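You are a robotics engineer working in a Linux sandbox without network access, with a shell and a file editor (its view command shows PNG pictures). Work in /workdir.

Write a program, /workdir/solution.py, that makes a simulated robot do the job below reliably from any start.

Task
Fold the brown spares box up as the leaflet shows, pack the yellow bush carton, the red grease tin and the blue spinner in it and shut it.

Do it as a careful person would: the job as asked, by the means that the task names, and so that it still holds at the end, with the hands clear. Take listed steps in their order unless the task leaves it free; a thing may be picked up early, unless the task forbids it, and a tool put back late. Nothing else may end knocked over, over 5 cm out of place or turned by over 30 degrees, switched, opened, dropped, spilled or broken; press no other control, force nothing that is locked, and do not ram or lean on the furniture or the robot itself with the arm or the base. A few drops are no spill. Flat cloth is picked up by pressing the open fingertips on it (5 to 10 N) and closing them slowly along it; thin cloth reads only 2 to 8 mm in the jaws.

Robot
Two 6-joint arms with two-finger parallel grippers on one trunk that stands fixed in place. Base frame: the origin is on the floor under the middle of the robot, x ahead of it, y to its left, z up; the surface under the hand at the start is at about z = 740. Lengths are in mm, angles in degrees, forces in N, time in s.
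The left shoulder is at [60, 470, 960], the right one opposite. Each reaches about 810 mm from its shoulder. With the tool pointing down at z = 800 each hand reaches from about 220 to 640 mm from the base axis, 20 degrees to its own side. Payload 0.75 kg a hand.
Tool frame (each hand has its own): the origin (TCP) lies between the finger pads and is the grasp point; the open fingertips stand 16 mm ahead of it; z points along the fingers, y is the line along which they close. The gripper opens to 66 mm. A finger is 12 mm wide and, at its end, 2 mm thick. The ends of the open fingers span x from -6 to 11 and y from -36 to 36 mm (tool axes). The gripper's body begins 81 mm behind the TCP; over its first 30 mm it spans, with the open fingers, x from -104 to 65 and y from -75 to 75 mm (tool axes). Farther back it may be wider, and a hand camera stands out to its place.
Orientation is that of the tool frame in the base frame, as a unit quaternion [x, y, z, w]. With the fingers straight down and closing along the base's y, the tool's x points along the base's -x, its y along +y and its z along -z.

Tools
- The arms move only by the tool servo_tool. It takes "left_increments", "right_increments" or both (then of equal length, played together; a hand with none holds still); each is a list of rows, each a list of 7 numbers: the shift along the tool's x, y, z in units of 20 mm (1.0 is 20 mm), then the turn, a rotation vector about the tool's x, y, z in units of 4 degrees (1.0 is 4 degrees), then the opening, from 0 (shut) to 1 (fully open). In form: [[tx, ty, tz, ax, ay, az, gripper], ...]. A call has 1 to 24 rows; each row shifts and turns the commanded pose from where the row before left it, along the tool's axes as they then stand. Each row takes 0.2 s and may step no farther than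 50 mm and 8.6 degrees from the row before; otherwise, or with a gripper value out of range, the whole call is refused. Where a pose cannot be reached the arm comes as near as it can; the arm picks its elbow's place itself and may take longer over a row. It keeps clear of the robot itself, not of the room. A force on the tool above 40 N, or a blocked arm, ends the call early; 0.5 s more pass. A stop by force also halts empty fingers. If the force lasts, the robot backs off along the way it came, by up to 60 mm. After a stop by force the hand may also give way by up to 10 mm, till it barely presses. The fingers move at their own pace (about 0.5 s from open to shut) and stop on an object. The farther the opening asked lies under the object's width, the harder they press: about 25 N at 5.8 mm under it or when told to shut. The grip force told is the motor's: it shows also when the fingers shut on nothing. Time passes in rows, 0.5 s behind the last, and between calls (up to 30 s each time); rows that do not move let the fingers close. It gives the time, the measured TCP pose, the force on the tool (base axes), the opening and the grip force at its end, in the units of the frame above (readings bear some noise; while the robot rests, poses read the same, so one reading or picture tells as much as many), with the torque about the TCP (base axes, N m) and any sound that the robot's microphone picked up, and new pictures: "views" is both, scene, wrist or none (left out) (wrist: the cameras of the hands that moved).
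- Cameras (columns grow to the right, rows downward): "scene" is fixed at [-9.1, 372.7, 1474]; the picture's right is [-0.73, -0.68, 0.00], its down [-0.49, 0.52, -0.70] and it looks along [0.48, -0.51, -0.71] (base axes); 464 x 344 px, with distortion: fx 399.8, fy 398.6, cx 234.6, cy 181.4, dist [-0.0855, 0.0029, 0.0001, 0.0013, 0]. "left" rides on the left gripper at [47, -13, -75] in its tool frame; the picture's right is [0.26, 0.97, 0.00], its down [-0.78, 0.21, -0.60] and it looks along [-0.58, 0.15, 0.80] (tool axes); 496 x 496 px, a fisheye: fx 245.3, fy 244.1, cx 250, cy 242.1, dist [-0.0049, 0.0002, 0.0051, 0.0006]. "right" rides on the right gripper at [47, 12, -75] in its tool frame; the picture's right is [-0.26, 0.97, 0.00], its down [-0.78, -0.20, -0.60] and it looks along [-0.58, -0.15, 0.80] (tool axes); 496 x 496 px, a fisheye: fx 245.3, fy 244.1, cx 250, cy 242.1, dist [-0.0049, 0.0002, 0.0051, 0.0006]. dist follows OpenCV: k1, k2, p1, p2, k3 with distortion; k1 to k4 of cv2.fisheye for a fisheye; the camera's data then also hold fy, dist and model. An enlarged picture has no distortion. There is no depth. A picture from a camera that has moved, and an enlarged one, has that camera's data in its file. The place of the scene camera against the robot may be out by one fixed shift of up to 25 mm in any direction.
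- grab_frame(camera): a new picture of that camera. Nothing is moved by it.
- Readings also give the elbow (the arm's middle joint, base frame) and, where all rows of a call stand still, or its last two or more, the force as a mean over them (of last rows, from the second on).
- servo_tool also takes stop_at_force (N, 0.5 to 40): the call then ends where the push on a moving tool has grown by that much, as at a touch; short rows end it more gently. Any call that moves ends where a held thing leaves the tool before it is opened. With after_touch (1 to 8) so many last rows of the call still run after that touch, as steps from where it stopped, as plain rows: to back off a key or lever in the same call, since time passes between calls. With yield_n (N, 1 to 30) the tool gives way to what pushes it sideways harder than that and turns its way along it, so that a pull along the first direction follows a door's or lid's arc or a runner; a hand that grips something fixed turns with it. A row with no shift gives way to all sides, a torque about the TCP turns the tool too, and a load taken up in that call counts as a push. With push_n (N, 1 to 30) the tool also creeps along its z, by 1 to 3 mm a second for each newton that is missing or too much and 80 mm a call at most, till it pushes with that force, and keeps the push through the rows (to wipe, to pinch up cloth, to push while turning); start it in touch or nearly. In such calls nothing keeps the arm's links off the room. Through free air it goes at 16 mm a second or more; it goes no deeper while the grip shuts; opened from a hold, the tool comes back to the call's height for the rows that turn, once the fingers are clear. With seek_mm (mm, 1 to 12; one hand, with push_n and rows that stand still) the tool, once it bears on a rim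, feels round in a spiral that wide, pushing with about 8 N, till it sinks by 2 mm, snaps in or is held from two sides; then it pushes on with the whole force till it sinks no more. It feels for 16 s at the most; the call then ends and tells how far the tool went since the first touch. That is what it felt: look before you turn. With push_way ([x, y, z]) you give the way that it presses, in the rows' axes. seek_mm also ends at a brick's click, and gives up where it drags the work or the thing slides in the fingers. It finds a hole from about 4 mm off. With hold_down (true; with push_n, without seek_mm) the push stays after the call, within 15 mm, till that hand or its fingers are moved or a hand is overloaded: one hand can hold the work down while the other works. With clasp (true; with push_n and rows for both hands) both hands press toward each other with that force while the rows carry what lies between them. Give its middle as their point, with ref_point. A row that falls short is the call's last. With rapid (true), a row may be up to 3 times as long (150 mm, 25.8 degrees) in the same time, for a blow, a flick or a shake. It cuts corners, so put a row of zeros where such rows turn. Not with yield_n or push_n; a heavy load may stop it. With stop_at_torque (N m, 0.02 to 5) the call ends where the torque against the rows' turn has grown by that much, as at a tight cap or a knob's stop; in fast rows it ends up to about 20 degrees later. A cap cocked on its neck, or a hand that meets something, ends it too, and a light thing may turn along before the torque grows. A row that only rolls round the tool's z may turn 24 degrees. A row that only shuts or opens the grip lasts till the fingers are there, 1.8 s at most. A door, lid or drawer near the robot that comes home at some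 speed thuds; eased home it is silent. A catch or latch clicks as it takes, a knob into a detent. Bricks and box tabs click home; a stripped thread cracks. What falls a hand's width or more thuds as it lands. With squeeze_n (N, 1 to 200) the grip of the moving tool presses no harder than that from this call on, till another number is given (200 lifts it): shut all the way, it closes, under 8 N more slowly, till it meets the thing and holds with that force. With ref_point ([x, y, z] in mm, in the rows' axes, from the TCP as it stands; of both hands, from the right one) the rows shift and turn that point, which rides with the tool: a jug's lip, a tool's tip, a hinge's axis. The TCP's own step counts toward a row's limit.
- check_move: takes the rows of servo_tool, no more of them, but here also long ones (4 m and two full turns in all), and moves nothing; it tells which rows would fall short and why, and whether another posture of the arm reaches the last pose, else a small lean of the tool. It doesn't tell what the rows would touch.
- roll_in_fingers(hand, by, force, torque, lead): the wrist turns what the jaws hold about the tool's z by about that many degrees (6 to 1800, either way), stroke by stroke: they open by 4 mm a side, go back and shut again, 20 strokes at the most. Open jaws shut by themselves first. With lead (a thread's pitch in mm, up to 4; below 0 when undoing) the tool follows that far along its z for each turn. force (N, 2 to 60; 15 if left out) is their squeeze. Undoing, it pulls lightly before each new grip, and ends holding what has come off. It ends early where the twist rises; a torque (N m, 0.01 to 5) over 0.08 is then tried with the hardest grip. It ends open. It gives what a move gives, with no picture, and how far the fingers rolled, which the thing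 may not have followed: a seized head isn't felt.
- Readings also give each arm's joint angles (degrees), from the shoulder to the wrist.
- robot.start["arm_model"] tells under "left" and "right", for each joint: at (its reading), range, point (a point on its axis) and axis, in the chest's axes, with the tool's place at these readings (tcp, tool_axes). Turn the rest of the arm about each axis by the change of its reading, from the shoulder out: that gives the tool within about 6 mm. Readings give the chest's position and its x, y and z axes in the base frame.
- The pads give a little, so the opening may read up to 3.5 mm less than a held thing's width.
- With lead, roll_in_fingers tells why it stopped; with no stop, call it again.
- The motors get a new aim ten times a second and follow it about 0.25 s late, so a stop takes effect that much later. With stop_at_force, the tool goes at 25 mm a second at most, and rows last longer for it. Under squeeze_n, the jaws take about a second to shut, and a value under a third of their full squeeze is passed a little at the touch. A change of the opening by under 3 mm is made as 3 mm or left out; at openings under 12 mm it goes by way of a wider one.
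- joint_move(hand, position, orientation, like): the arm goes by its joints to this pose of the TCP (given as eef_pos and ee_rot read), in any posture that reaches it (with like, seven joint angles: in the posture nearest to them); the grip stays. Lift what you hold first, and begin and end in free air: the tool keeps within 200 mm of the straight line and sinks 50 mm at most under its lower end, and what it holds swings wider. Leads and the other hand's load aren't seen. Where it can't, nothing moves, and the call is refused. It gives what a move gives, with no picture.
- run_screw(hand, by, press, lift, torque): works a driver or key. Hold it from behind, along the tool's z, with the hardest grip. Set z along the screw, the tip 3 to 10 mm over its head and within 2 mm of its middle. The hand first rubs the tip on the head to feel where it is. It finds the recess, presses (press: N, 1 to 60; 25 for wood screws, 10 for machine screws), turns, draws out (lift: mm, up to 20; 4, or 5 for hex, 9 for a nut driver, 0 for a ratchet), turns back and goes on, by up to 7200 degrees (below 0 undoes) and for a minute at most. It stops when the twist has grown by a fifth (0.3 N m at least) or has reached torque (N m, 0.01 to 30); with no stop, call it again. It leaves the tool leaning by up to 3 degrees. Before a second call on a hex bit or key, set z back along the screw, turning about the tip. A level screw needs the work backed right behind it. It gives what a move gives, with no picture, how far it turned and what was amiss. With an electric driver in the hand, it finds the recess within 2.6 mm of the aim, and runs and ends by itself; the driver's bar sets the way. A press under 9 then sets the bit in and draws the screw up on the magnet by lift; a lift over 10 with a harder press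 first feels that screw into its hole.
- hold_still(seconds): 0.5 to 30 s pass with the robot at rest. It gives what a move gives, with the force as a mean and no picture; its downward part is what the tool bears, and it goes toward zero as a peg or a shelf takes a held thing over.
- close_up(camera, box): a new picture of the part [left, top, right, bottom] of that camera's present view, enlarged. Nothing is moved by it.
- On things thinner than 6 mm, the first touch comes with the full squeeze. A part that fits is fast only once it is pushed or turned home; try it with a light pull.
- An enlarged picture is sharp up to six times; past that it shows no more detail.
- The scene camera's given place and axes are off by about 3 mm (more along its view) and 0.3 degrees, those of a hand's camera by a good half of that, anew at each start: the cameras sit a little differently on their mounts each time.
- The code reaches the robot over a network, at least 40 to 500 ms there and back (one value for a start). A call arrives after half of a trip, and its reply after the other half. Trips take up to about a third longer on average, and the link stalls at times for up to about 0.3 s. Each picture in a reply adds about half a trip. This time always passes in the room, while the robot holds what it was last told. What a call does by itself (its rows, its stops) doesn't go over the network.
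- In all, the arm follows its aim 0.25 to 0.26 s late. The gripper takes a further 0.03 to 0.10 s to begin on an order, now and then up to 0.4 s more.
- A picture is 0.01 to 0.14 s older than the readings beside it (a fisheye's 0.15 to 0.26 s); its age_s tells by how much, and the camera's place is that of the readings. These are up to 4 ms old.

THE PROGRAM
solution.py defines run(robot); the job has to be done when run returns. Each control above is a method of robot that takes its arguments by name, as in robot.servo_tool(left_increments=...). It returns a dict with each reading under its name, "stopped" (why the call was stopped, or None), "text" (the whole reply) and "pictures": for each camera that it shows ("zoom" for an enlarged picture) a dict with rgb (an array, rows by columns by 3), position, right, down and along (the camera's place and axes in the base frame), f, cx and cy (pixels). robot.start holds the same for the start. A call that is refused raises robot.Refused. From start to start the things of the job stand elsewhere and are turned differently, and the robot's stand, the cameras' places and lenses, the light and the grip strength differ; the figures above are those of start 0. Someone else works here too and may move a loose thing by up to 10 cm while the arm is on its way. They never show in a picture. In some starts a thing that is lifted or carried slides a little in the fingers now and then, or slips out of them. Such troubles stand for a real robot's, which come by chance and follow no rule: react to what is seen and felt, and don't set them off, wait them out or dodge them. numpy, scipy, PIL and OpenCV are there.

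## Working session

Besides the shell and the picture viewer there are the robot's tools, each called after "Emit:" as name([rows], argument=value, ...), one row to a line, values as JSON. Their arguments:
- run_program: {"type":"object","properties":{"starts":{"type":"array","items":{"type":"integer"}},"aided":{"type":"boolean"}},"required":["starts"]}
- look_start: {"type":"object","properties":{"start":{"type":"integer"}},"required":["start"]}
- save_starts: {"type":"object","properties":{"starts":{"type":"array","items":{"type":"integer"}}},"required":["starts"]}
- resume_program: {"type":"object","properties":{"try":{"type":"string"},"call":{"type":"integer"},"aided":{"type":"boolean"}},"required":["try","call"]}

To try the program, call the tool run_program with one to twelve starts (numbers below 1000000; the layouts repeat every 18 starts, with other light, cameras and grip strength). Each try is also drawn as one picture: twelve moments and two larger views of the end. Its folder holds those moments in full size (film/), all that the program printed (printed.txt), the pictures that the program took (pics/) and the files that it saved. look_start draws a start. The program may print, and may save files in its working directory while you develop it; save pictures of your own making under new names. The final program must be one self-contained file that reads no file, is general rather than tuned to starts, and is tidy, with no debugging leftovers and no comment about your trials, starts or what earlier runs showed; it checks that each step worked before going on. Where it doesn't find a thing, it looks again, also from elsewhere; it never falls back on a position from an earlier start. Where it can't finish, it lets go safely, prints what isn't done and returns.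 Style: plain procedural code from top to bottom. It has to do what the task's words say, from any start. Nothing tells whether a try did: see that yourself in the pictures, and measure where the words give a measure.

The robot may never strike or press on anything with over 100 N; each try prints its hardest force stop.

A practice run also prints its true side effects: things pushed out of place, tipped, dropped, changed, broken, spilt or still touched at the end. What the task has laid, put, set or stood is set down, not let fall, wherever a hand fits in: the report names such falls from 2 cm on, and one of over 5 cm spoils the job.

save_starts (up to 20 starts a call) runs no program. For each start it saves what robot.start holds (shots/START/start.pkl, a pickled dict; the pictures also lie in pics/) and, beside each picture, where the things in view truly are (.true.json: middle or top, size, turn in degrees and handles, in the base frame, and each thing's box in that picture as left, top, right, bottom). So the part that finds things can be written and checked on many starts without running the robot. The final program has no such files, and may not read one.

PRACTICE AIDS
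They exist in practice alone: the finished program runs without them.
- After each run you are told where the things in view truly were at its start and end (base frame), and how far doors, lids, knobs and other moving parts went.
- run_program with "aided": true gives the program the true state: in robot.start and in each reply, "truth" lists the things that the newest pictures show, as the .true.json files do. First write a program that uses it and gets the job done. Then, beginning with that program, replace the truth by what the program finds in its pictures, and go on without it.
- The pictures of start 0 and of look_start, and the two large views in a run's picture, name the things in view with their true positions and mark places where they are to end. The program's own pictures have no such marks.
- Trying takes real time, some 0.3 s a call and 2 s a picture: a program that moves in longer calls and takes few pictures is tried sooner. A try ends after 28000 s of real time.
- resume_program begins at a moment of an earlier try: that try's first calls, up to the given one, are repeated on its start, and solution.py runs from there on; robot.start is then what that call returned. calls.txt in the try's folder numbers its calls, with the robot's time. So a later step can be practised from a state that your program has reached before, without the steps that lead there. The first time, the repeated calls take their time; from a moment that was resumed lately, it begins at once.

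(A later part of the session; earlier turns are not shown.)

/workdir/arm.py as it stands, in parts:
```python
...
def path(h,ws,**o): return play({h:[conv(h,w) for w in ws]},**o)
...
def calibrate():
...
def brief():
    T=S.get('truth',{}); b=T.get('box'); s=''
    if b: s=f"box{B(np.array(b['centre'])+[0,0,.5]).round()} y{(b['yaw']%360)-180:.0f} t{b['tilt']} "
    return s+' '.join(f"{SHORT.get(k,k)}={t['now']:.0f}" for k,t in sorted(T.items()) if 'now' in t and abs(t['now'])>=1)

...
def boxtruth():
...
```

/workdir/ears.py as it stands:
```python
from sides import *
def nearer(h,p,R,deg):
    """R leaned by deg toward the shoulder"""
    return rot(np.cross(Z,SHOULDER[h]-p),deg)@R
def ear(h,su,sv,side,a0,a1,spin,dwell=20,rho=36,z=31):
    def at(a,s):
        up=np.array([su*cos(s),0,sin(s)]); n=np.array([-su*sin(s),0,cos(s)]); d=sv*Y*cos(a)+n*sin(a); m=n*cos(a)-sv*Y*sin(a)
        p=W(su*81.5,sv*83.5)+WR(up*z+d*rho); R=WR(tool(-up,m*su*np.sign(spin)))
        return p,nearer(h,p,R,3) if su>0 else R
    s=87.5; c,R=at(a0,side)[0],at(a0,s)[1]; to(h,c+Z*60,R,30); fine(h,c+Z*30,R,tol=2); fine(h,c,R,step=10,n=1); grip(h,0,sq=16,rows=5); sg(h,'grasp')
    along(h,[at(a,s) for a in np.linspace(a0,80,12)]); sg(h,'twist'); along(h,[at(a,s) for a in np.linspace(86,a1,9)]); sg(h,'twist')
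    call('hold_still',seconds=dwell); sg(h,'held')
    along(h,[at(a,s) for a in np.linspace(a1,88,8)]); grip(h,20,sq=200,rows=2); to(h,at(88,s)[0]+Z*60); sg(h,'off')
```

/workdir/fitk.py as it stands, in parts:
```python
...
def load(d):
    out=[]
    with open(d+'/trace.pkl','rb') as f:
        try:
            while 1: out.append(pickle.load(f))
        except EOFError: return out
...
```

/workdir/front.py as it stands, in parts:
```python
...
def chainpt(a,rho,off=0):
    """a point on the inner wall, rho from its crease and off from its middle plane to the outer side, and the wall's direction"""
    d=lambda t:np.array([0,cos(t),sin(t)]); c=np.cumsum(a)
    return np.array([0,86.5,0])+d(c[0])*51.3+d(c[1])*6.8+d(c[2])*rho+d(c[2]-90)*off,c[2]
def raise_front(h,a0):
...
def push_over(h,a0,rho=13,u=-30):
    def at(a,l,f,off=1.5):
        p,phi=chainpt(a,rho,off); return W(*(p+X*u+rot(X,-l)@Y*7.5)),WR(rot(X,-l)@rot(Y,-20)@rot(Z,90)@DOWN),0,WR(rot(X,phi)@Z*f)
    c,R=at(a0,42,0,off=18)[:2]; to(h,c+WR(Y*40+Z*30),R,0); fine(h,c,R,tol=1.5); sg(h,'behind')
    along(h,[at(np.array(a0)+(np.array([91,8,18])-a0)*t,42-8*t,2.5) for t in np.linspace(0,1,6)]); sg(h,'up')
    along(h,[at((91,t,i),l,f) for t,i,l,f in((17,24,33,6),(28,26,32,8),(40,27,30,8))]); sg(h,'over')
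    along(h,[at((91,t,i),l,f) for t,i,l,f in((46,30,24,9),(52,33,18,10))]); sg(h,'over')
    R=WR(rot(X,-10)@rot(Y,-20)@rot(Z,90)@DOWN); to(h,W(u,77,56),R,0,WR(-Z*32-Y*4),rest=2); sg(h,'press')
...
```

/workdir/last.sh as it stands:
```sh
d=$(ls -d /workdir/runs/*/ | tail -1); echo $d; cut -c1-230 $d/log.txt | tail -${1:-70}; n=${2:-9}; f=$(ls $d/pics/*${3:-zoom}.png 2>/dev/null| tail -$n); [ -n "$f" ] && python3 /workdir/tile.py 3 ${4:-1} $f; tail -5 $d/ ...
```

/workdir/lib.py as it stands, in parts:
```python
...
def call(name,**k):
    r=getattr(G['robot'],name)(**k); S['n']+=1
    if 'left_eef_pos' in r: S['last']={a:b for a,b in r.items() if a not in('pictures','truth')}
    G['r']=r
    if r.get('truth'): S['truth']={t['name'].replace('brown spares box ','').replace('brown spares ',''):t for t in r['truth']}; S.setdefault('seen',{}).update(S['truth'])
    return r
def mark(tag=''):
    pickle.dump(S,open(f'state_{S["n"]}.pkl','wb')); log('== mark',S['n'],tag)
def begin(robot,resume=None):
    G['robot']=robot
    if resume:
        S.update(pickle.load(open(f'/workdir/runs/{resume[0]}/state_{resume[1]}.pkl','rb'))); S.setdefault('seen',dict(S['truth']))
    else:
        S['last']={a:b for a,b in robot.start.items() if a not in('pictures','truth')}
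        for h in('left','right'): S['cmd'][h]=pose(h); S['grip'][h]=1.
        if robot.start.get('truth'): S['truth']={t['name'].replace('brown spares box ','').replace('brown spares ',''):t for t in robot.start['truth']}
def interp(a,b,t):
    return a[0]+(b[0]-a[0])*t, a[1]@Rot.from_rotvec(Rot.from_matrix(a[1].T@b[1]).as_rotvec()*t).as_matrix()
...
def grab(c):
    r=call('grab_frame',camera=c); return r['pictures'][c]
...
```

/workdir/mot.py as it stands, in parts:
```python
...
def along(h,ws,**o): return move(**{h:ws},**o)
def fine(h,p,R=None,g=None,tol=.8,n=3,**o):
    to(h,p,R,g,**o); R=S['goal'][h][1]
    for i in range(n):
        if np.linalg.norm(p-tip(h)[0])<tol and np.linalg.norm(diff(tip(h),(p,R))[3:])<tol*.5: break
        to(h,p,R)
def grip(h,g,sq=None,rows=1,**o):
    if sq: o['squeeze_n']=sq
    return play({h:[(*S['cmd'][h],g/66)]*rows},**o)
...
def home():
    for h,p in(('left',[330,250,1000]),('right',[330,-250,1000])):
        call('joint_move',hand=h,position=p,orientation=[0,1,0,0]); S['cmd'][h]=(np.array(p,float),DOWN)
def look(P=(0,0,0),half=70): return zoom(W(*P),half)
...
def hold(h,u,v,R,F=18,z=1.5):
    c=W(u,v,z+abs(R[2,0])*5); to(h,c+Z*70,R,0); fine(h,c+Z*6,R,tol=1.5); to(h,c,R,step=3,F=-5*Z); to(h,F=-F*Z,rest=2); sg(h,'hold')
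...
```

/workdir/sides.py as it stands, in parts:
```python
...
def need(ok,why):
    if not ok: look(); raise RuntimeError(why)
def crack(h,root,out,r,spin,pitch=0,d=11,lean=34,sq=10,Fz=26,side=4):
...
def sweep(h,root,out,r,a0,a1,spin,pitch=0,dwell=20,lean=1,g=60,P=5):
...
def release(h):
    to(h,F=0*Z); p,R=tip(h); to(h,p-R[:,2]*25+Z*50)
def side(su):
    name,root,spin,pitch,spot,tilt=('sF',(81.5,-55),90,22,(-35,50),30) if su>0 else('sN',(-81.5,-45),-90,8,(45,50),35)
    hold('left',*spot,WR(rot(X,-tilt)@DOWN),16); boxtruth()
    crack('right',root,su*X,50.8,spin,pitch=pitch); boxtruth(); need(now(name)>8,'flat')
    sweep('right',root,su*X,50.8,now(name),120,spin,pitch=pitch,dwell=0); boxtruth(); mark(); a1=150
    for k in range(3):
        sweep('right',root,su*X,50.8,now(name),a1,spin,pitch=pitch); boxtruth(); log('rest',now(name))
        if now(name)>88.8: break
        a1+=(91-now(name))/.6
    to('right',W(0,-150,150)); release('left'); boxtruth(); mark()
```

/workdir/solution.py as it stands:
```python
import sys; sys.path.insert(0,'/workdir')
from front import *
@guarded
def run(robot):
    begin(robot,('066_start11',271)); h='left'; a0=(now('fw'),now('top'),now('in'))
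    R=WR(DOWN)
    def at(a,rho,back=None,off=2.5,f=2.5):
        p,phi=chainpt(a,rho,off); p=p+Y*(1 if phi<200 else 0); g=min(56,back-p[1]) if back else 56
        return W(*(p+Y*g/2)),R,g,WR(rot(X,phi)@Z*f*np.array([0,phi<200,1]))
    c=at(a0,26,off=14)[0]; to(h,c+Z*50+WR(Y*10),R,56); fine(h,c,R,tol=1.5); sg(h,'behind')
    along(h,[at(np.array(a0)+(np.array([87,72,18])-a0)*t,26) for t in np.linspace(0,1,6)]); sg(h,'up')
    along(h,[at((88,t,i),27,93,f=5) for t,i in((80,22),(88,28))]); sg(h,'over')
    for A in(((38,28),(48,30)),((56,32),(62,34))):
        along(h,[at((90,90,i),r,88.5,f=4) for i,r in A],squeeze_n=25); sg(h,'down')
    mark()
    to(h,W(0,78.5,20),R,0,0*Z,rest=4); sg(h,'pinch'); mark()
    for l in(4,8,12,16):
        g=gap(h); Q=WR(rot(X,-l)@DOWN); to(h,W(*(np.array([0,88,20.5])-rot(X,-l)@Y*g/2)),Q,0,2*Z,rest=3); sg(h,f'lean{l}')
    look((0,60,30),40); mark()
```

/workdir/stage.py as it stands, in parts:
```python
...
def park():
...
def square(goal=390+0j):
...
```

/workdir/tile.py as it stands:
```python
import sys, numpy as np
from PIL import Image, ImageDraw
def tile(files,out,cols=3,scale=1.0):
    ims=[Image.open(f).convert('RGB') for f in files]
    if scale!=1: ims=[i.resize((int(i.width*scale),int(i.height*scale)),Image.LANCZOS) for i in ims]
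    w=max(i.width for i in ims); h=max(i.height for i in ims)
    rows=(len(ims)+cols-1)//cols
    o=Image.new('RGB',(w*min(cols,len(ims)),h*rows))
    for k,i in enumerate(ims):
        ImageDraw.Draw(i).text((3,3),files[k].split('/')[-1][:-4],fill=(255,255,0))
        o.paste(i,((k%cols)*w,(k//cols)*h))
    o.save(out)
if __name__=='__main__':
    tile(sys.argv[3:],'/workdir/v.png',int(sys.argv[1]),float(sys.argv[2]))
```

Emit:
resume_program(try="066_start11", call=271, aided=true)

```text
start 11: the program ran to its end; ended at 692 s after 14 calls; force stops 0; side effects: spares box is still touched; spares box front is still touched; picture: runs/067_start11/film.png
truly, at the start (base frame, mm): brown spares box middle [402.0, -103.0, 749.0], turned -180.0 degrees; yellow bush carton middle [435.0, 186.0, 758.0], turned -17.0 degrees; brown spares box inside top [402.0, -105.0, 751.0], turned -180.0 degrees; red grease tin middle [329.0, 254.0, 755.0], turned -84.0 degrees; blue spinner middle [360.0, 171.0, 758.0], turned -111.0 degrees; brown spares box right side middle [295.0, -103.0, 749.0], turned to -0.0 degrees (shut 90.0, open 0.0); black work board middle [402.0, -150.0, 744.0], turned -90.0 degrees; brown spares box right front ear middle [295.0, 9.0, 749.0], turned to -0.0 degrees (shut 90.0, open 0.0); brown spares box front wall middle [402.0, 9.0, 749.0], turned to -0.0 degrees (shut 90.0, open 0.0); brown spares box right back ear middle [295.0, -215.0, 749.0], turned to 0.0 degrees (shut 90.0, open 0.0); brown spares box back wall middle [402.0, -216.0, 749.0], turned to -0.0 degrees (shut 90.0, open 0.0); brown spares box wall top middle [402.0, 38.0, 749.0], turned to 0.0 degrees (shut 90.0, open 0.0); brown spares box left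 side middle [509.0, -103.0, 749.0], turned to -0.0 degrees (shut 90.0, open 0.0); brown spares box inner wall middle [402.0, 66.0, 749.0], turned to 0.0 degrees (shut 90.0, open 0.0); brown spares box left front ear middle [509.0, 9.0, 749.0], turned to -0.0 degrees (shut 90.0, open 0.0); purple plug middle [493.0, 341.0, 746.0], turned 90.0 degrees
truly, at the end (base frame, mm): brown spares box middle [390.0, -17.0, 749.0], turned 179.0 degrees; yellow bush carton middle [296.0, 446.0, 750.0], turned -90.0 degrees; brown spares box inside top [390.0, -18.0, 751.0], turned 179.0 degrees; red grease tin middle [298.0, 371.0, 750.0], turned -82.0 degrees; blue spinner middle [298.0, 290.0, 750.0], turned -110.0 degrees; brown spares box front wall middle [392.0, 77.0, 774.0], turned to 73.8 degrees (shut 90.0, open 0.0); brown spares box wall top middle [392.0, 85.0, 802.0], turned to -1.1 degrees (shut 90.0, open 0.0); brown spares box inner wall middle [393.0, 92.0, 829.0], turned to 2.8 degrees (shut 90.0, open 0.0); brown spares box left front ear middle [450.0, 68.0, 780.0], turned to 85.3 degrees (shut 90.0, open 0.0); brown spares box right front ear middle [336.0, 69.0, 779.0], turned to 86.6 degrees (shut 90.0, open 0.0); brown spares box back wall middle [388.0, -129.0, 749.0], turned to 0.0 degrees (shut 90.0, open 0.0); brown spares box left side middle [477.0, -19.0, 775.0], turned to 78.1 degrees (shut 90.0, open 0.0); brown spares box right side middle [305.0, -15.0, 775.0], turned to 82.6 degrees (shut 90.0, open 0.0); black work board middle [402.0, -151.0, 744.0], turned -90.0 degrees; brown spares box left back ear middle [475.0, -130.0, 774.0], turned to -0.6 degrees (shut 90.0, open 0.0); brown spares box right back ear middle [298.0, -126.0, 774.0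], turned to -9.6 degrees (shut 90.0, open 0.0)
truly, parts that move: brown spares box right side turns from 90 (shut) to 0 (open) degrees: -0 at the start, -0 to 144.3 on the way, 82.6 at the end; brown spares box right front ear turns from 90 (shut) to 0 (open) degrees: -0 at the start, -22.8 to 143.9 on the way, 86.6 at the end; brown spares box front wall turns from 90 (shut) to 0 (open) degrees: -0 at the start, -0 to 93 on the way, 73.8 at the end; brown spares box right back ear turns from 90 (shut) to 0 (open) degrees: 0 at the start, -22.8 to 0 on the way, -9.6 at the end; brown spares box back wall turns from 90 (shut) to 0 (open) degrees: -0 at the start, -0.1 to 0.2 on the way, 0 at the end; brown spares box wall top turns from 90 (shut) to 0 (open) degrees: 0 at the start, -1.1 to 9.7 on the way, -1.1 at the end; brown spares box left side turns from 90 (shut) to 0 (open) degrees: -0 at the start, -0 to 138.5 on the way, 78.1 at the end; brown spares box inner wall turns from 90 (shut) to 0 (open) degrees: 0 at the start, 0 to 13.2 on the way, 2.8 at the end
```

```bash
cd /workdir && ./last.sh 60
```

```text
/workdir/runs/067_start11/
275 behind l [ -0.1 147.5  76.6] err [-0.1  0.2 -0.5] [ 0.1 -0.1 -0.1] F [-8.  7.  2.] g 55.8 0.0 | box[ 1. -4.  0.] y-1 t0 fw=53 in=5 eFF=85 sF=78 eNB=-10 eNF=86 sN=83 top=1
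276 up l [-0.2 87.3 56.1] err [-0.2  1.3 -1.5] [0.  0.3 0.4] F [-8. 10.  2.] g 55.9 0.1 | box[ 1. -4.  0.] y-1 t0 fw=67 in=5 eFF=85 sF=78 eNB=-10 eNF=86 sN=83 top=2
277 over l [-2.  79.6 36.2] err [-2.   5.2 -6.9] [1.1 0.6 0.6] F [-3.  3.  4.] g 37.0 0.0 | box[ 1. -4.  0.] y-1 t0 fw=76 in=6 eFF=86 sF=78 eNB=-10 eNF=87 sN=83 top=3
278 down l [-0.  76.6 27.5] err [-0.   3.5 -3.2] [0.3 0.3 0.3] F [ 1. -1.  4.] g 30.7 0.3 | box[ 1. -4.  0.] y-1 t0 fw=80 in=5 eFF=87 sF=78 eNB=-10 eNF=88 sN=83 top=2
279 down l [ 0.1 77.9 19.7] err [ 0.1  2.9 -2.8] [0.5 0.2 0.1] F [-2.  2.  4.] g 27.8 1.0 | box[ 1. -4.  0.] y-1 t0 fw=80 in=5 eFF=87 sF=78 eNB=-10 eNF=88 sN=83 top=2
== mark 279 
280 pinch l [ 0.9 82.3 19.1] err [ 0.9  3.8 -0.9] [0.4 0.4 1.1] F [ 8. -8. -1.] g 2.0 26.6 | box[ 1. -4.  0.] y-1 t0 fw=90 in=3 eFF=90 sF=78 eNB=-10 eNF=90 sN=83 top=-1
== mark 280 
281 lean4 l [ 0.5 84.4 18.7] err [ 0.5 -2.6 -1.8] [-0.1  0.2  1.4] F [ 15. -18.  -6.] g 2.1 25.8 | box[ 1. -4.  0.] y-1 t0 fw=84 in=3 eFF=88 sF=78 eNB=-10 eNF=89 sN=83 top=-1
282 lean8 l [ 0.3 85.6 18.8] err [ 0.3 -1.3 -1.9] [0.1 0.3 1.4] F [ 14. -15.  -5.] g 2.0 25.8 | box[ 1. -4.  0.] y-1 t0 fw=81 in=3 eFF=87 sF=78 eNB=-10 eNF=88 sN=83 top=-1
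283 lean12 l [ 0.  86.8 18.4] err [ 0.  -0.3 -2.3] [0.2 0.4 1.4] F [ 12. -12.  -4.] g 2.0 25.7 | box[ 1. -4.  0.] y-1 t0 fw=78 in=3 eFF=86 sF=78 eNB=-10 eNF=87 sN=83 top=-1
284 lean16 l [ 0.2 88.  18.4] err [ 0.2  1.  -2.4] [0.3 0.5 1.2] F [ 13. -12.  -5.] g 2.0 25.5 | box[ 1. -4.  0.] y-1 t0 fw=74 in=3 eFF=85 sF=78 eNB=-10 eNF=87 sN=83 top=-1
== mark 285 
```

```bash
cd /workdir; for d in 066 067; do echo $d; wc -l runs/${d}_start11/calls.txt; sed -n '1,3p;25p;131p;189p;226p;244p;258p;266,273p' runs/${d}_start11/calls.txt | cut -c1-150; done
```

```text
066
285 runs/066_start11/calls.txt
1 1.4 s joint_move
2 3.2 s joint_move
3 5.0 s servo_tool
25 51.9 s servo_tool
131 272.3 s close_up
189 429.4 s close_up
226 560.0 s close_up
244 595.7 s servo_tool
258 632.5 s servo_tool
266 648.2 s close_up
267 650.2 s servo_tool
268 652.0 s servo_tool
269 665.0 s hold_still
270 666.4 s servo_tool
271 668.2 s servo_tool
272 672.6 s servo_tool
273 674.3 s servo_tool
067
285 runs/067_start11/calls.txt
1 1.4 s joint_move
2 3.2 s joint_move
3 5.0 s servo_tool
25 51.9 s servo_tool
131 271.0 s close_up
189 427.7 s close_up
226 558.1 s close_up
244 593.7 s servo_tool
258 630.4 s servo_tool
266 646.1 s close_up
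267 648.2 s servo_tool
268 649.9 s servo_tool
269 662.9 s hold_still
270 664.4 s servo_tool
271 666.1 s servo_tool
272 670.6 s servo_tool
273 672.3 s servo_tool
```

```bash
cd /workdir && for d in 015 023 030 041 042 043 046 056 064 065; do echo "--- $d"; grep -v '^import\|^from\|^@\|^def run' runs/${d}_start11/solution.py | cut -c1-260; done
```

```text
--- 015
    begin(robot); home(); calibrate(); mark('cal')
    h='right'; out=WR(-X); ax=np.cross(out,Z)
    for k,(g,lean) in enumerate(((60,1.9),(60,1.9),(50,1.9))):
        boxtruth(); root=W(-81.5,-20,1.5)
        R=rot(ax,-lean)@WR(rot(Z,90)@DOWN); c=root+out*(g/2-2.5)-Z*g/2*np.sin(np.radians(lean))
        to(h,c+Z*60,R,g); fine(h,c+Z*5,R); sg(h,'over'); to(h,c,R,F=-15*Z,step=2); sg(h,'down')
        grip(h,0,9,rows=3); sg(h,'pinch')
        for i in range(3): turn(h,root,ax,15,per=4); sg(h,'turn')
        look()
        grip(h,66,200); p,R=tip(h); to(h,p-R[:,2]*25,F=0*Z); to(h,p+Z*70); sg(h,'off'); mark()
--- 023
    begin(robot,('015_start11',25))
    grab('scene'); log(S['truth'].keys())
    T=S['truth']; T.update({t['name']:t for t in json.load(open('/workdir/shots/11/pics/000_left.true.json'))['things'] if 'spares' not in t['name']})
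    park(); to('left',[300,300,950],DOWN); mark()
    drag((390,0)); look(); boxtruth(); log(S['box']); mark()
    grab('left')
--- 030
    begin(robot,('023_start11',56)); grab('scene'); G['quiet']=1
    square(450-103j); square(); to('right',[330,-200,950],DOWN); look(); boxtruth(); mark()
--- 041
np.set_printoptions(precision=2)
    begin(robot,('030_start11',131)); h='right'; G['strict']=0
    R=WR(rot(X,15)@rot(Z,90)@DOWN); c=W(40,-50,1.5); rad=unit((c-SHOULDER[h])*[1,1,0]); tan=np.cross(Z,rad)
    to(h,c+Z*60,R,0); fine(h,c+Z*5,R); to(h,c,R,step=2); t0,R0=tip(h); log(friction(h,pose(h)))
    for dz,F in((15,0),(0,8),(0,14),(0,20)):
        for l in(0,4,0,-4,0,4,0):
            Q=rot(tan,l)@R0; a=read_of(h,t0+Z*dz-Q@TIP,Q); w=(*shifted(a,basis(h,*a)@(friction(h,a)[1]+loadlead(h,a,-F*Z))),0)
            play({h:[w]*3},turn=1,step=4)
            if l==0: log(F,B(tip(h)[0]).round(1),'dq',np.linalg.solve(basis(h,*a),diff(pose(h),a)),'F',force(h).round(),brief())
            if G['r']['stopped']: return
--- 042
    begin(robot,('040_start11',159))
    to('right',W(0,-150,150)); release('left'); boxtruth()
    hold('left',-35,50,WR(rot(X,-30)@DOWN),12); mark()
    crack('right',(81.5,-55),X,50.8,90,pitch=22); mark(); need(now('sF')>10,'flat'); boxtruth()
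    sweep('right',(81.5,-55),X,50.8,now('sF'),143,90,pitch=22); look(); mark()
--- 043
    begin(robot,('042_start11',166))
    crack('right',(81.5,-55),X,50.8,90,pitch=22); mark(); need(now('sF')>10,'flat'); boxtruth()
    sweep('right',(81.5,-55),X,50.8,now('sF'),143,90,pitch=22); look(); mark()
--- 046
    begin(robot,('045_start11',211))
    ear('left',1,1,now('sF'),-1,143,-90); look(); boxtruth(); mark()
    lift('left',86.5,107.3,1,30,0); look(); mark()
--- 056
    begin(robot,('046_start11',226)); boxtruth()
    release('right'); to('right',W(0,-150,170),WR(rot(X,20)@DOWN))
    crack('left',(0,137.8),Y,56,0,d=4.5,lean=38); boxtruth(); to('left',W(0,230,90),WR(rot(X,-45)@DOWN)); hold('right',0,-30,WR(rot(X,38)@DOWN),18); boxtruth(); mark()
    raise_front('left',None); boxtruth(); mark()
    roll('left',(now('fw'),now('top'),now('in'))); look((0,60,30),40); mark()
--- 064
    begin(robot,('056_start11',258)); boxtruth(); to('right',F=-26*Z)
    push_over('left',(now('fw'),now('top'),now('in'))); look((0,60,30),40); mark()
    release('right'); tuckin('right'); look((0,60,30),40); mark()
--- 065
    begin(robot,('064_start11',266)); to('left',W(-30,79,56),F=WR(-Z*32-Y*4),rest=3); sg('left'); boxtruth(); mark()
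    release('right'); tuckin('right'); look((0,60,30),40); mark()
```

```bash
cd /workdir && python3 - <<'E'
import re
s=open('sides.py').read()
s=s[:s.index('def side(su):')]+'''def side(su):
    name,root,spin,pitch,spot,tilt=('sF',(81.5,-55),90,22,(-35,50),30) if su>0 else('sN',(-81.5,-45),-90,8,(45,50),35)
    hold('left',*spot,WR(rot(X,-tilt)@DOWN),26); boxtruth()
    for k in range(3):
        crack('right',root,su*X,50.8,spin,pitch=pitch); boxtruth()
        if now(name)>8: break
    need(now(name)>8,'flat'); pitch+=4*(su>0)
    sweep('right',root,su*X,50.8,now(name),120,spin,pitch=pitch,dwell=0,lean=8); boxtruth(); mark(); a1=146
    for k in range(2):
        sweep('right',root,su*X,50.8,now(name),a1,spin,pitch=pitch,dwell=12); boxtruth(); log('rest',now(name))
        if now(name)>84: break
        a1+=(88-now(name))/.6
    to('right',W(0,-150,150)); release('left'); boxtruth(); mark()
'''
open('sides.py','w').write(s)
E
cat > pipe.py <<'E'
from front import *
def angs(): return now('fw'),now('top'),now('in')
def p_start(k):
    home(); calibrate(); mark('cal'); grab('scene'); T=S['truth']
    T.update({t['name']:t for t in json.load(open(f'/workdir/shots/{k}/pics/000_left.true.json'))['things'] if 'spares' not in t['name']})
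    park(); to('left',[300,300,950],DOWN); grab('scene'); boxtruth(); square(); to('right',[330,-200,950],DOWN); boxtruth(); mark('square')
def p_ears():
    to('left',W(0,200,150),WR(DOWN)); hold('right',0,-62,WR(rot(X,38)@DOWN),26); boxtruth()
    ear('left',-1,1,now('sN'),now('eNF'),143,90,dwell=12); boxtruth(); ear('left',1,1,now('sF'),now('eFF'),143,-90,dwell=12); boxtruth(); mark('ears')
def p_front():
    release('right'); to('right',W(0,-150,170),WR(rot(X,20)@DOWN))
    for k in range(3):
        crack('left',(0,137.8),Y,56,0,d=4.5,lean=38); boxtruth()
        if now('in')>9: break
    to('left',W(0,230,90),WR(rot(X,-45)@DOWN)); hold('right',0,-30,WR(rot(X,38)@DOWN),26); boxtruth(); mark('cracked')
    raise_front('left',None); boxtruth(); mark('raised'); h='left'
    push_over(h,angs()); to(h,W(-30,86,53),F=WR(-Z*32-Y*5),rest=3); sg(h); call('hold_still',seconds=12); sg(h,'held')
    to(h,F=0*Z); along(h,[(W(-30,95,66),),(W(-30,135,100),)]); sg(h,'off'); boxtruth(); mark('ironed')
E
cat > solution.py <<'E'
import sys; sys.path.insert(0,'/workdir')
from pipe import *
@guarded
def run(robot):
    begin(robot); G['strict']=0; p_start(11); side(-1); side(1); p_ears(); p_front(); look()
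E
```

```text
(no output)
```

Emit:
run_program(starts=[11], aided=true)

```text
start 11: the program ran to its end; ended at 657 s after 286 calls; force stops 0; side effects: spares box is still touched; picture: runs/068_start11/film.png
truly, at the start (base frame, mm): brown spares box middle [402.0, -103.0, 749.0], turned -180.0 degrees; yellow bush carton middle [435.0, 186.0, 758.0], turned -17.0 degrees; brown spares box inside top [402.0, -105.0, 751.0], turned -180.0 degrees; red grease tin middle [329.0, 254.0, 755.0], turned -84.0 degrees; blue spinner middle [360.0, 171.0, 758.0], turned -111.0 degrees; brown spares box right side middle [295.0, -103.0, 749.0], turned to -0.0 degrees (shut 90.0, open 0.0); black work board middle [402.0, -150.0, 744.0], turned -90.0 degrees; brown spares box right front ear middle [295.0, 9.0, 749.0], turned to -0.0 degrees (shut 90.0, open 0.0); brown spares box front wall middle [402.0, 9.0, 749.0], turned to -0.0 degrees (shut 90.0, open 0.0); brown spares box right back ear middle [295.0, -215.0, 749.0], turned to 0.0 degrees (shut 90.0, open 0.0); brown spares box back wall middle [402.0, -216.0, 749.0], turned to -0.0 degrees (shut 90.0, open 0.0); brown spares box wall top middle [402.0, 38.0, 749.0], turned to 0.0 degrees (shut 90.0, open 0.0); brown spares box left side middle [509.0, -103.0, 749.0], turned to -0.0 degrees (shut 90.0, open 0.0); brown spares box inner wall middle [402.0, 66.0, 749.0], turned to 0.0 degrees (shut 90.0, open 0.0); brown spares box left front ear middle [509.0, 9.0, 749.0], turned to -0.0 degrees (shut 90.0, open 0.0); purple plug middle [493.0, 341.0, 746.0], turned 90.0 degrees
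truly, at the end (base frame, mm): brown spares box middle [390.0, -5.0, 749.0], turned 179.0 degrees; yellow bush carton middle [296.0, 444.0, 750.0], turned -90.0 degrees; brown spares box inside top [390.0, -7.0, 751.0], turned 179.0 degrees; blue spinner middle [298.0, 288.0, 750.0], turned -109.0 degrees; brown spares box inner wall middle [392.0, 105.0, 822.0], turned to 22.6 degrees (shut 90.0, open 0.0); brown spares box back wall middle [388.0, -117.0, 749.0], turned to 0.0 degrees (shut 90.0, open 0.0); brown spares box wall top middle [393.0, 112.0, 795.0], turned to 27.5 degrees (shut 90.0, open 0.0); brown spares box left side middle [477.0, -7.0, 774.0], turned to 77.2 degrees (shut 90.0, open 0.0); brown spares box right side middle [304.0, -3.0, 775.0], turned to 79.4 degrees (shut 90.0, open 0.0); brown spares box right front ear middle [334.0, 82.0, 780.0], turned to 85.5 degrees (shut 90.0, open 0.0); black work board middle [402.0, -150.0, 744.0], turned -90.0 degrees; brown spares box front wall middle [392.0, 97.0, 770.0], turned to 54.9 degrees (shut 90.0, open 0.0); brown spares box left back ear middle [481.0, -118.0, 773.0], turned to -12.6 degrees (shut 90.0, open 0.0); brown spares box right back ear middle [296.0, -114.0, 773.0], turned to -10.8 degrees (shut 90.0, open 0.0); brown spares box left front ear middle [451.0, 80.0, 781.0], turned to 84.4 degrees (shut 90.0, open 0.0); brown spares box lid middle [385.0, -224.0, 749.0], turned to -0.0 degrees (shut 90.0, open 0.0)
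truly, parts that move: brown spares box right side turns from 90 (shut) to 0 (open) degrees: -0 at the start, -0 to 145 on the way, 79.4 at the end; brown spares box right front ear turns from 90 (shut) to 0 (open) degrees: -0 at the start, -24.6 to 143.3 on the way, 85.5 at the end; brown spares box front wall turns from 90 (shut) to 0 (open) degrees: -0 at the start, -0.1 to 97.9 on the way, 54.9 at the end; brown spares box right back ear turns from 90 (shut) to 0 (open) degrees: 0 at the start, -24.6 to 0 on the way, -10.8 at the end; brown spares box back wall turns from 90 (shut) to 0 (open) degrees: -0 at the start, -0 to -0 on the way, 0 at the end; brown spares box wall top turns from 90 (shut) to 0 (open) degrees: 0 at the start, -0.6 to 52.2 on the way, 27.5 at the end; brown spares box left side turns from 90 (shut) to 0 (open) degrees: -0 at the start, -0 to 146.6 on the way, 77.2 at the end; brown spares box inner wall turns from 90 (shut) to 0 (open) degrees: 0 at the start, 0 to 46.5 on the way, 22.6 at the end
```

```bash
cd /workdir && d=$(ls -d runs/*/ | tail -1); grep -v ' lean \| pushed\|outer tip' $d/log.txt | sed -E 's/err \[[^]]*\] \[[^]]*\]//' | cut -c1-190 | tail -90
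```

```text
32 over l [-103.6  555.1    6.8]  F [1. 1. 4.] g 35.2 7.9 | box[-0.  0.  0.] y0 t0 
40 grip l [-76.1 358.2   0.1]  F [ 1. -1.  3.] g 42.8 6.8 | box[-0.  0.  0.] y0 t0 
41 over l [-103.8  472.7    5. ]  F [ 2. -1.  5.] g 42.8 6.8 | box[-0.  0.  0.] y0 t0 
50 grip l [-43.3 275.9   2.3]  F [-2.  2.  4.] g 40.8 7.2 | box[-0.  0.  0.] y0 t0 
51 over l [-104.2  394.3    7.4]  F [ 2. -1.  5.] g 40.8 7.8 | box[-0.  0.  0.] y0 t0 
box [ 402.2 -103.1  749.5] 0.0
   push (-0-343j) 104j expect (402+1j) 0.0
62 down r [   0.9 -312.8    1.9]  F [-5. -1.  2.] g 66.0 0.1 | box[-0.  0.  0.] y0 t0 
box [402.   -0.2 749.5] 0.0
   push (132.3-70j) (-14-1j) expect (388-1j) -0.08348185053554039
74 down r [101.3 -70.    4.8]  F [20. 12. -7.] g 66.0 0.2 | box[0. 0. 1.] y0 t0 
box [391.4   0.  749.5] -1.1166102705400829
== mark 77 square
84 hold l [43.7 51.9  2.4]  F [ 9. -7. 20.] g 0.0 20.0 | box[-0.  0.  0.] y-1 t0 
91 down r [-104.5  -46.7    1.6]  F [ 5. 10. 18.] g 66.0 0.2 | box[-0. -0.  0.] y-1 t0 
92 pinch r [-103.1  -47.9    1.7]  F [ 3. 10. 20.] g 61.8 10.2 | box[-0. -0.  0.] y-1 t0 
99 off r [-100.6  -47.1   74.7]  F [ 8. 12. -4.] g 65.9 0.0 | box[-0. -0.  0.] y-1 t0 sN=4
106 down r [-104.7  -46.2    1.6]  F [ 6. 12. 16.] g 66.0 0.5 | box[0. 0. 0.] y-1 t0 sN=4
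107 pinch r [-103.   -47.3    1.5]  F [ 3. 10. 20.] g 60.9 9.4 | box[0. 0. 0.] y-1 t0 sN=4
117 off r [-97.9 -45.1  80.7]  F [ 7. 12. -3.] g 65.9 0.1 | box[0. 0. 0.] y-1 t0 sN=19
120 beside r [-100.2  -41.7   10.1]  F [-6. -8.  4.] g 60.1 0.3 | box[ 0. -0.  0.] y-1 t0 sN=19
122 fold r [-35.4 -41.8  41.5]  F [-8. -8.  4.] g 60.4 1.3 | box[ 0. -0.  0.] y-1 t0 sN=117
123 off r [-69.9 -44.2  87.2]  F [ 0.  1. -8.] g 60.0 0.1 | box[ 0. -0.  0.] y-1 t0 sN=63
== mark 123 
126 beside r [-75.4 -41.4  35.6]  F [-4. -4.  2.] g 60.1 0.2 | box[ 0. -0.  0.] y-1 t0 sN=65
127 fold r [-22.7 -44.3  26.4]  F [-13. -14.  12.] g 61.0 2.6 | box[ 0. -0.  0.] y-1 t0 eNB=-12 eNF=-12 sN=141
128 fold r [-21.7 -44.2  25.3]  F [-11. -12.  11.] g 61.2 3.1 | box[0. 1. 0.] y-1 t0 eNB=-19 eNF=-19 sN=143
129 held r [-20.7 -43.6  24.4]  F [-9. -9. 10.] g 61.0 2.7 | box[1. 1. 0.] y-1 t0 eNB=-25 eNF=-25 sN=145
130 off r [-69.5 -45.1  83.6]  F [ 1.  1. -6.] g 60.0 0.0 | box[1. 1. 0.] y-1 t0 eNB=-11 eNF=-11 sN=86
rest 86.4
== mark 133 
140 hold l [-35.7  51.2   2.5]  F [ 4. -4. 21.] g 0.0 20.4 | box[0. 0. 0.] y-1 t0 eNB=-11 eNF=-11 sN=86
148 down r [103.1 -55.8   2.2]  F [-1. -1. 22.] g 65.6 0.1 | box[-1. -0.  0.] y-1 t0 eNF=-11 sN=86
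149 pinch r [100.  -55.8   2.5]  F [15. 10. 21.] g 60.0 10.1 | box[-1. -0.  0.] y-1 t0 eNF=-11 sN=86
159 off r [ 93.7 -56.2  79.5]  F [-13. -10.   1.] g 66.0 0.0 | box[-2. -0.  0.] y-1 t0 sF=16 eNB=-11 eNF=-11 sN=86
164 beside r [ 98.4 -54.3   8.7]  F [17. 13. -8.] g 60.0 0.1 | box[0. 0. 0.] y-1 t0 sF=16 eNF=-11 sN=86
166 fold r [ 31.6 -55.2  43. ]  F [15. 11. -4.] g 60.7 1.8 | box[-1.  0.  0.] y-2 t0 sF=117 eNB=-11 eNF=-11 sN=86
167 off r [ 70.  -55.4  90.6]  F [ 1.  1. -7.] g 60.0 0.1 | box[-1.  0.  0.] y-2 t0 sF=61 eNB=-11 eNF=-11 sN=86
== mark 167 
172 beside r [ 76.5 -55.5  36.1]  F [14. 11. -6.] g 60.0 0.2 | box[0. 0. 0.] y-2 t0 sF=61 eNF=-11 sN=86
173 fold r [ 20.9 -55.7  31.9]  F [10.  7.  4.] g 60.5 1.3 | box[0. 0. 0.] y-2 t0 eFB=-4 eFF=-4 sF=137 eNB=-11 eNF=-11 sN=86
174 fold r [ 21.9 -54.4  30.6]  F [-4. -7.  9.] g 60.3 0.7 | box[0. 0. 0.] y-2 t0 eFB=-6 eFF=-6 sF=138 eNB=-11 eNF=-11 sN=86
175 held r [ 22.  -54.2  30.5]  F [-2. -4.  8.] g 60.2 0.6 | box[0. 0. 0.] y-2 t0 eFB=-6 eFF=-6 sF=138 eNB=-11 eNF=-11 sN=86
176 off r [ 71.3 -56.3  85.4]  F [ 2.  3. -7.] g 60.0 0.1 | box[0. 0. 0.] y-2 t0 sF=82 eNB=-11 eNF=-11 sN=86
rest 81.9
181 beside r [ 58.4 -55.   42.4]  F [14. 11. -6.] g 60.1 0.2 | box[0. 0. 0.] y-2 t0 sF=82 eNB=-11 eNF=-11 sN=86
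182 fold r [ 21.3 -55.5  28.8]  F [ 6.  1. 13.] g 60.2 0.9 | box[0. 0. 0.] y-2 t0 eFB=-9 eFF=-9 sF=140 eNB=-11 eNF=-11 sN=86
183 fold r [ 19.8 -55.3  27. ]  F [ 1. -4. 14.] g 60.4 1.4 | box[0. 0. 0.] y-2 t0 eFB=-17 eFF=-17 sF=143 eNB=-11 eNF=-11 sN=86
184 held r [ 18.3 -55.2  24.7]  F [ 0. -3. 13.] g 60.2 1.1 | box[-1.  0.  0.] y-2 t0 eFB=-28 eFF=-28 sF=147 eNB=-11 eNF=-11 sN=86
185 off r [ 71.1 -55.9  85.1]  F [-0.  1. -7.] g 60.0 0.0 | box[-1.  0.  0.] y-2 t0 eFB=-13 eFF=-13 sF=87 eNB=-11 eNF=-11 sN=86
rest 87.3
== mark 188 
193 hold r [ -1.1 -61.2   2. ]  F [-1. -2. 27.] g 0.0 20.1 | box[1. 0. 0.] y-2 t0 eFB=-13 sF=87 eNB=-11 sN=86
199 grasp l [-88.  117.3  30.9]  F [-3.  5.  3.] g 2.2 16.8 | box[ 0. -0.  0.] y-2 t0 eFB=-13 sF=87 eNB=-11 eNF=-11 sN=86
200 twist l [-48.2  90.   33.3]  F [-8. 10.  2.] g 2.2 15.6 | box[ 0. -0.  0.] y-2 t0 eFB=-13 eFF=-13 sF=87 eNB=-11 eNF=80 sN=87
   !! hands 13 low 116 platform-x 999
201 twist l [-60.6  57.2  32.6]  F [-7. 12.  3.] g 2.1 15.9 | box[ 0. -0.  0.] y-2 t0 eFB=-13 sF=87 eNB=-11 eNF=143 sN=88
202 held l [-60.3  56.7  32.4]  F [-6. 11.  4.] g 2.2 15.3 | box[ 0. -0.  0.] y-2 t0 eFB=-13 sF=87 eNB=-11 eNF=143 sN=88
   !! hands 13 low 116 platform-x 999
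205 off l [-48.8  83.1  94.3]  F [ 2. -1. -7.] g 20.1 0.1 | box[ 0. -0.  0.] y-2 t0 eFB=-13 sF=87 eNB=-11 eNF=86 sN=87
210 grasp l [ 91.6 119.   30.5]  F [-10.   8.   3.] g 2.2 15.9 | box[-0. -0.  0.] y-2 t0 eFB=-13 eFF=-12 sF=90 eNB=-11 eNF=86 sN=87
211 twist l [47.2 90.4 32.1]  F [-10.  10.   2.] g 2.2 15.9 | box[-0. -0.  0.] y-1 t0 eFB=-13 eFF=79 sF=88 eNB=-11 eNF=86 sN=87
212 twist l [60.8 53.6 31.8]  F [-12.  12.   0.] g 2.5 16.8 | box[-0. -0.  0.] y-1 t0 eFB=-13 eFF=140 sF=87 eNB=-11 eNF=86 sN=87
213 held l [60.9 53.2 31.4]  F [-8.  8.  1.] g 2.3 16.0 | box[-0. -0.  0.] y-1 t0 eFB=-13 eFF=142 sF=88 eNB=-11 eNF=86 sN=87
216 off l [47.3 84.9 93.8]  F [ 3. -2. -6.] g 20.2 0.1 | box[-0. -0.  0.] y-1 t0 eFB=-13 eFF=84 sF=88 eNB=-11 eNF=86 sN=87
== mark 216 ears
224 down l [ -1.1 165.9   0.9]  F [ 6. -5. 24.] g 65.2 1.0 | box[-0. -0.  0.] y-1 t0 eFB=-13 eFF=84 sF=88 eNB=-11 eNF=86 sN=87
225 pinch l [ -1.6 163.6   0.9]  F [ 2.  1. 24.] g 60.3 9.3 | box[-0. -0.  0.] y-1 t0 eFB=-13 eFF=84 sF=88 eNB=-11 eNF=86 sN=87
235 off l [ -2.6 157.8  78.7]  F [ 11. -10.  -4.] g 66.0 0.0 | box[ 1. -4.  1.] y-1 t0 in=6 eFB=-13 eFF=78 sF=87 eNB=-11 eNF=80 sN=87
242 down l [ -1.  166.5   0.9]  F [ 4. -4. 19.] g 66.0 0.0 | box[0. 0. 0.] y-1 t0 in=6 eFB=-13 eFF=78 sF=87 eNB=-11 eNF=80 sN=87
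243 pinch l [ -1.1 163.9   0.9]  F [ 5. -2. 20.] g 60.1 8.9 | box[-1.  0.  0.] y-1 t0 in=6 eFB=-13 eFF=78 sF=87 eNB=-11 eNF=80 sN=87
254 off l [ -2.6 156.9  80.8]  F [ 12. -10.  -4.] g 66.0 0.0 | box[ 0. -2.  0.] y-1 t0 in=20 eFB=-13 eFF=78 sF=87 eNB=-11 eNF=80 sN=87 top=1
259 hold r [  0.9 -29.6   2.3]  F [-4. -5. 27.] g 0.0 20.2 | box[0. 0. 0.] y-1 t0 in=20 eFB=-13 eFF=78 sF=87 eNB=-11 eNF=80 sN=87 top=1
== mark 259 cracked
264 under l [ -0.6 177.7   8.9]  F [-7.  4.  4.] g 23.6 0.0 | box[ 0. -0.  0.] y-1 t0 in=20 eFB=-13 eFF=78 sF=87 eNB=-11 eNF=80 sN=87 top=1
265 ramp l [  2.2 154.8  42.8]  F [-8.  7.  5.] g 24.0 1.5 | box[ 0. -0.  0.] y-1 t0 fw=11 in=33 eFB=-13 eFF=78 sF=87 eNB=-11 eNF=80 sN=87 top=8
266 grasp l [  1.  162.8  37.4]  F [-0.  2.  2.] g 2.0 23.7 | box[ 0. -0.  0.] y-1 t0 fw=15 in=25 eFB=-13 eFF=78 sF=87 eNB=-11 eNF=80 sN=87 top=5
267 raise l [  2.  123.5  77.6]  F [-12.  15.   8.] g 2.3 24.5 | box[ 0. -0.  0.] y-1 t0 fw=55 in=22 eFB=-13 eFF=83 sF=83 eNB=-11 eNF=83 sN=83 top=4
268 raise l [ 1.9 78.4 87.1]  F [-10.  16.   6.] g 2.2 24.5 | box[ 0. -0.  0.] y-1 t0 fw=90 in=14 eFB=-13 eFF=90 sF=82 eNB=-11 eNF=90 sN=83
272 let go l [ -0.1 160.4 117.1]  F [ 9. -8. -5.] g 24.0 0.1 | box[ 0. -0.  0.] y-1 t0 fw=50 in=17 eFB=-13 eFF=84 sF=82 eNB=-11 eNF=86 sN=83
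== mark 272 raised
276 behind l [-28.8 151.4  43.4]  F [-1.  1. -1.] g 0.0 20.1 | box[-0. -0.  0.] y-1 t0 fw=50 in=17 eFB=-13 eFF=84 sF=82 eNB=-11 eNF=86 sN=83
277 up l [-33.3  86.1  64.8]  F [-6. 10.  6.] g 0.0 20.5 | box[-0. -0.  0.] y-1 t0 fw=91 in=26 eFB=-13 eFF=95 sF=82 eNB=-11 eNF=95 sN=82 top=6
278 over l [-32.6  75.7  61. ]  F [-4.  8. 12.] g 0.0 20.5 | box[-0. -0.  0.] y-1 t0 fw=98 in=37 eFB=-13 eFF=129 sF=75 eNB=-11 eNF=142 sN=78 top=15
279 over l [-32.3  73.5  60.4]  F [-3.  5. 14.] g 0.0 21.0 | box[-0. -0.  0.] y-1 t0 fw=98 in=42 eFB=-13 eFF=125 sF=73 eNB=-11 eNF=136 sN=76 top=20
280 press l [-32.3  76.9  60.3]  F [-1.  6. 29.] g 0.0 20.5 | box[-0. -0.  0.] y-1 t0 fw=94 in=45 eFB=-13 eFF=111 sF=74 eNB=-11 eNF=106 sN=76 top=27
281  l [-32.   76.2  59.5]  F [ 10. -13.  32.] g 0.0 20.1 | box[-0. -0.  0.] y-1 t0 fw=94 in=42 eFB=-13 eFF=113 sF=75 eNB=-11 eNF=108 sN=77 top=32
282 held l [-32.4  78.9  58.2]  F [  8. -10.  30.] g 0.0 20.5 | box[-0. -0.  0.] y-1 t0 fw=90 in=27 eFB=-13 eFF=113 sF=77 eNB=-11 eNF=106 sN=79 top=52
284 off l [-30.5 134.5  99.8]  F [ 8. -9. -6.] g 0.0 21.1 | box[-0. -0.  0.] y-1 t0 fw=55 in=23 eFB=-13 eFF=84 sF=77 eNB=-11 eNF=86 sN=79 top=28
== mark 284 ironed
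```

```bash
cd /workdir && cat > front2.py <<'E'
from pipe import *
def tipup(h='right',v=-20,rise=20):
    s=now('sN'); p=W(-81.5-28*cos(s),v,28*sin(s)); R=WR(rot(Y,s-90)@rot(X,22)@rot(Z,90)@DOWN)
    to(h,p+Z*70,R,30); fine(h,p+Z*35,R,tol=2); fine(h,p,R,step=10,n=1); grip(h,0,sq=22,rows=5); sg(h,'grasp')
    Q=WR(rot(Y,-2)@rot(X,3.5))@S['box'][0].T
    to(h,p+Z*rise,Q@R,step=5,turn=1); sg(h,'lifted')
    return p,R
def raise2(h='left'):
    def at(a,rho,l,g=60,f=2):
        p,phi=chainpt(a,rho,2); return W(*(p-rot(X,-l)@Y*g/2)),WR(rot(X,-l)@DOWN),g,WR(rot(X,phi)@Z*f)
    R=WR(rot(X,-45)@DOWN); y=WR(rot(X,-45)@Y)*30
    to(h,W(0,215,50)-y,R,60); fine(h,W(0,210,4)-y,R,tol=1.5)
    p,Q=tipup(); look((0,150,10),40)
    to(h,W(0,176,4)-y,R,step=8); sg(h,'under')
    to('right',p,Q,step=5,turn=1); sg('right','set down'); grip('right',24,sq=200,rows=2); to('right',p+Z*60); boxtruth()
    hold('right',0,-30,WR(rot(X,38)@DOWN),26); boxtruth(); look((0,150,10),40); mark('under')
    for A in((8,14,22,32),(42,54,66),(76,86)):
        along(h,[at((a,6,5),34,np.interp(a,[30,86],[45,5])) for a in A]); sg(h,'raise')
    call('hold_still',seconds=5)
    along(h,[at((a,0,0),34,np.interp(a,[30,86],[45,5]),f=0) for a in(75,60,45,38)]); p,R=tip(h); to(h,p-R[:,2]*40); sg(h,'off'); boxtruth(); mark('raised')
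def roll2(h,a0):
    def at(a,rho,l=0,back=None,off=2.5,f=2.5):
        p,phi=chainpt(a,rho,off); g=min(60,back-p[1]) if back else 60
        return W(*(p+rot(X,-l)@Y*g/2)),WR(rot(X,-l)@DOWN),g,WR(rot(X,phi)@Z*f*np.array([0,phi<200,1]))
    c,R=at(a0,38,30,off=12)[:2]; to(h,c+WR(Y*40+Z*20),R,60); fine(h,c,R,tol=1.5); sg(h,'behind')
    along(h,[at((a,5,5),38,30-10*t) for t in np.linspace(0,1,5) for a in[a0[0]+(88-a0[0])*t]]); sg(h,'up')
    for t in(14,24,36,50,65,80,92):
        along(h,[at((90,t,12),np.interp(t,[30,90],[38,30]),np.interp(t,[14,80],[20,0]),f=3.5)]); sg(h,'over')
    mark('over')
    for A in(((22,28),(34,28)),((44,30),(54,32)),((62,34),)):
        along(h,[at((90,92,i),r,0,89,f=4) for i,r in A],squeeze_n=25); sg(h,'down')
    look((0,60,30),40); mark('down')
E
cat > solution.py <<'E'
import sys; sys.path.insert(0,'/workdir')
from front2 import *
@guarded
def run(robot):
    begin(robot,('068_start11',216)); G['strict']=0
    grab('scene'); boxtruth(); log(brief()); release('right'); raise2(); roll2('left',angs())
E
cat > last.sh <<'E'
d=$(ls -d /workdir/runs/*/ | tail -1); echo $d; sed -E 's/(err \[[^]]*\]) \[[^]]*\]/\1/; s/ +/ /g' $d/log.txt | cut -c1-200 | tail -${1:-70}; n=${2:-9}; f=$(ls $d/pics/*${3:-zoom}.png 2>/dev/null| tail -$n); [ -n "$f" ] && python3 /workdir/tile.py 3 ${4:-1} $f; tail -5 $d/printed.txt | cut -c1-300
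E
```

```text
(no output)
```

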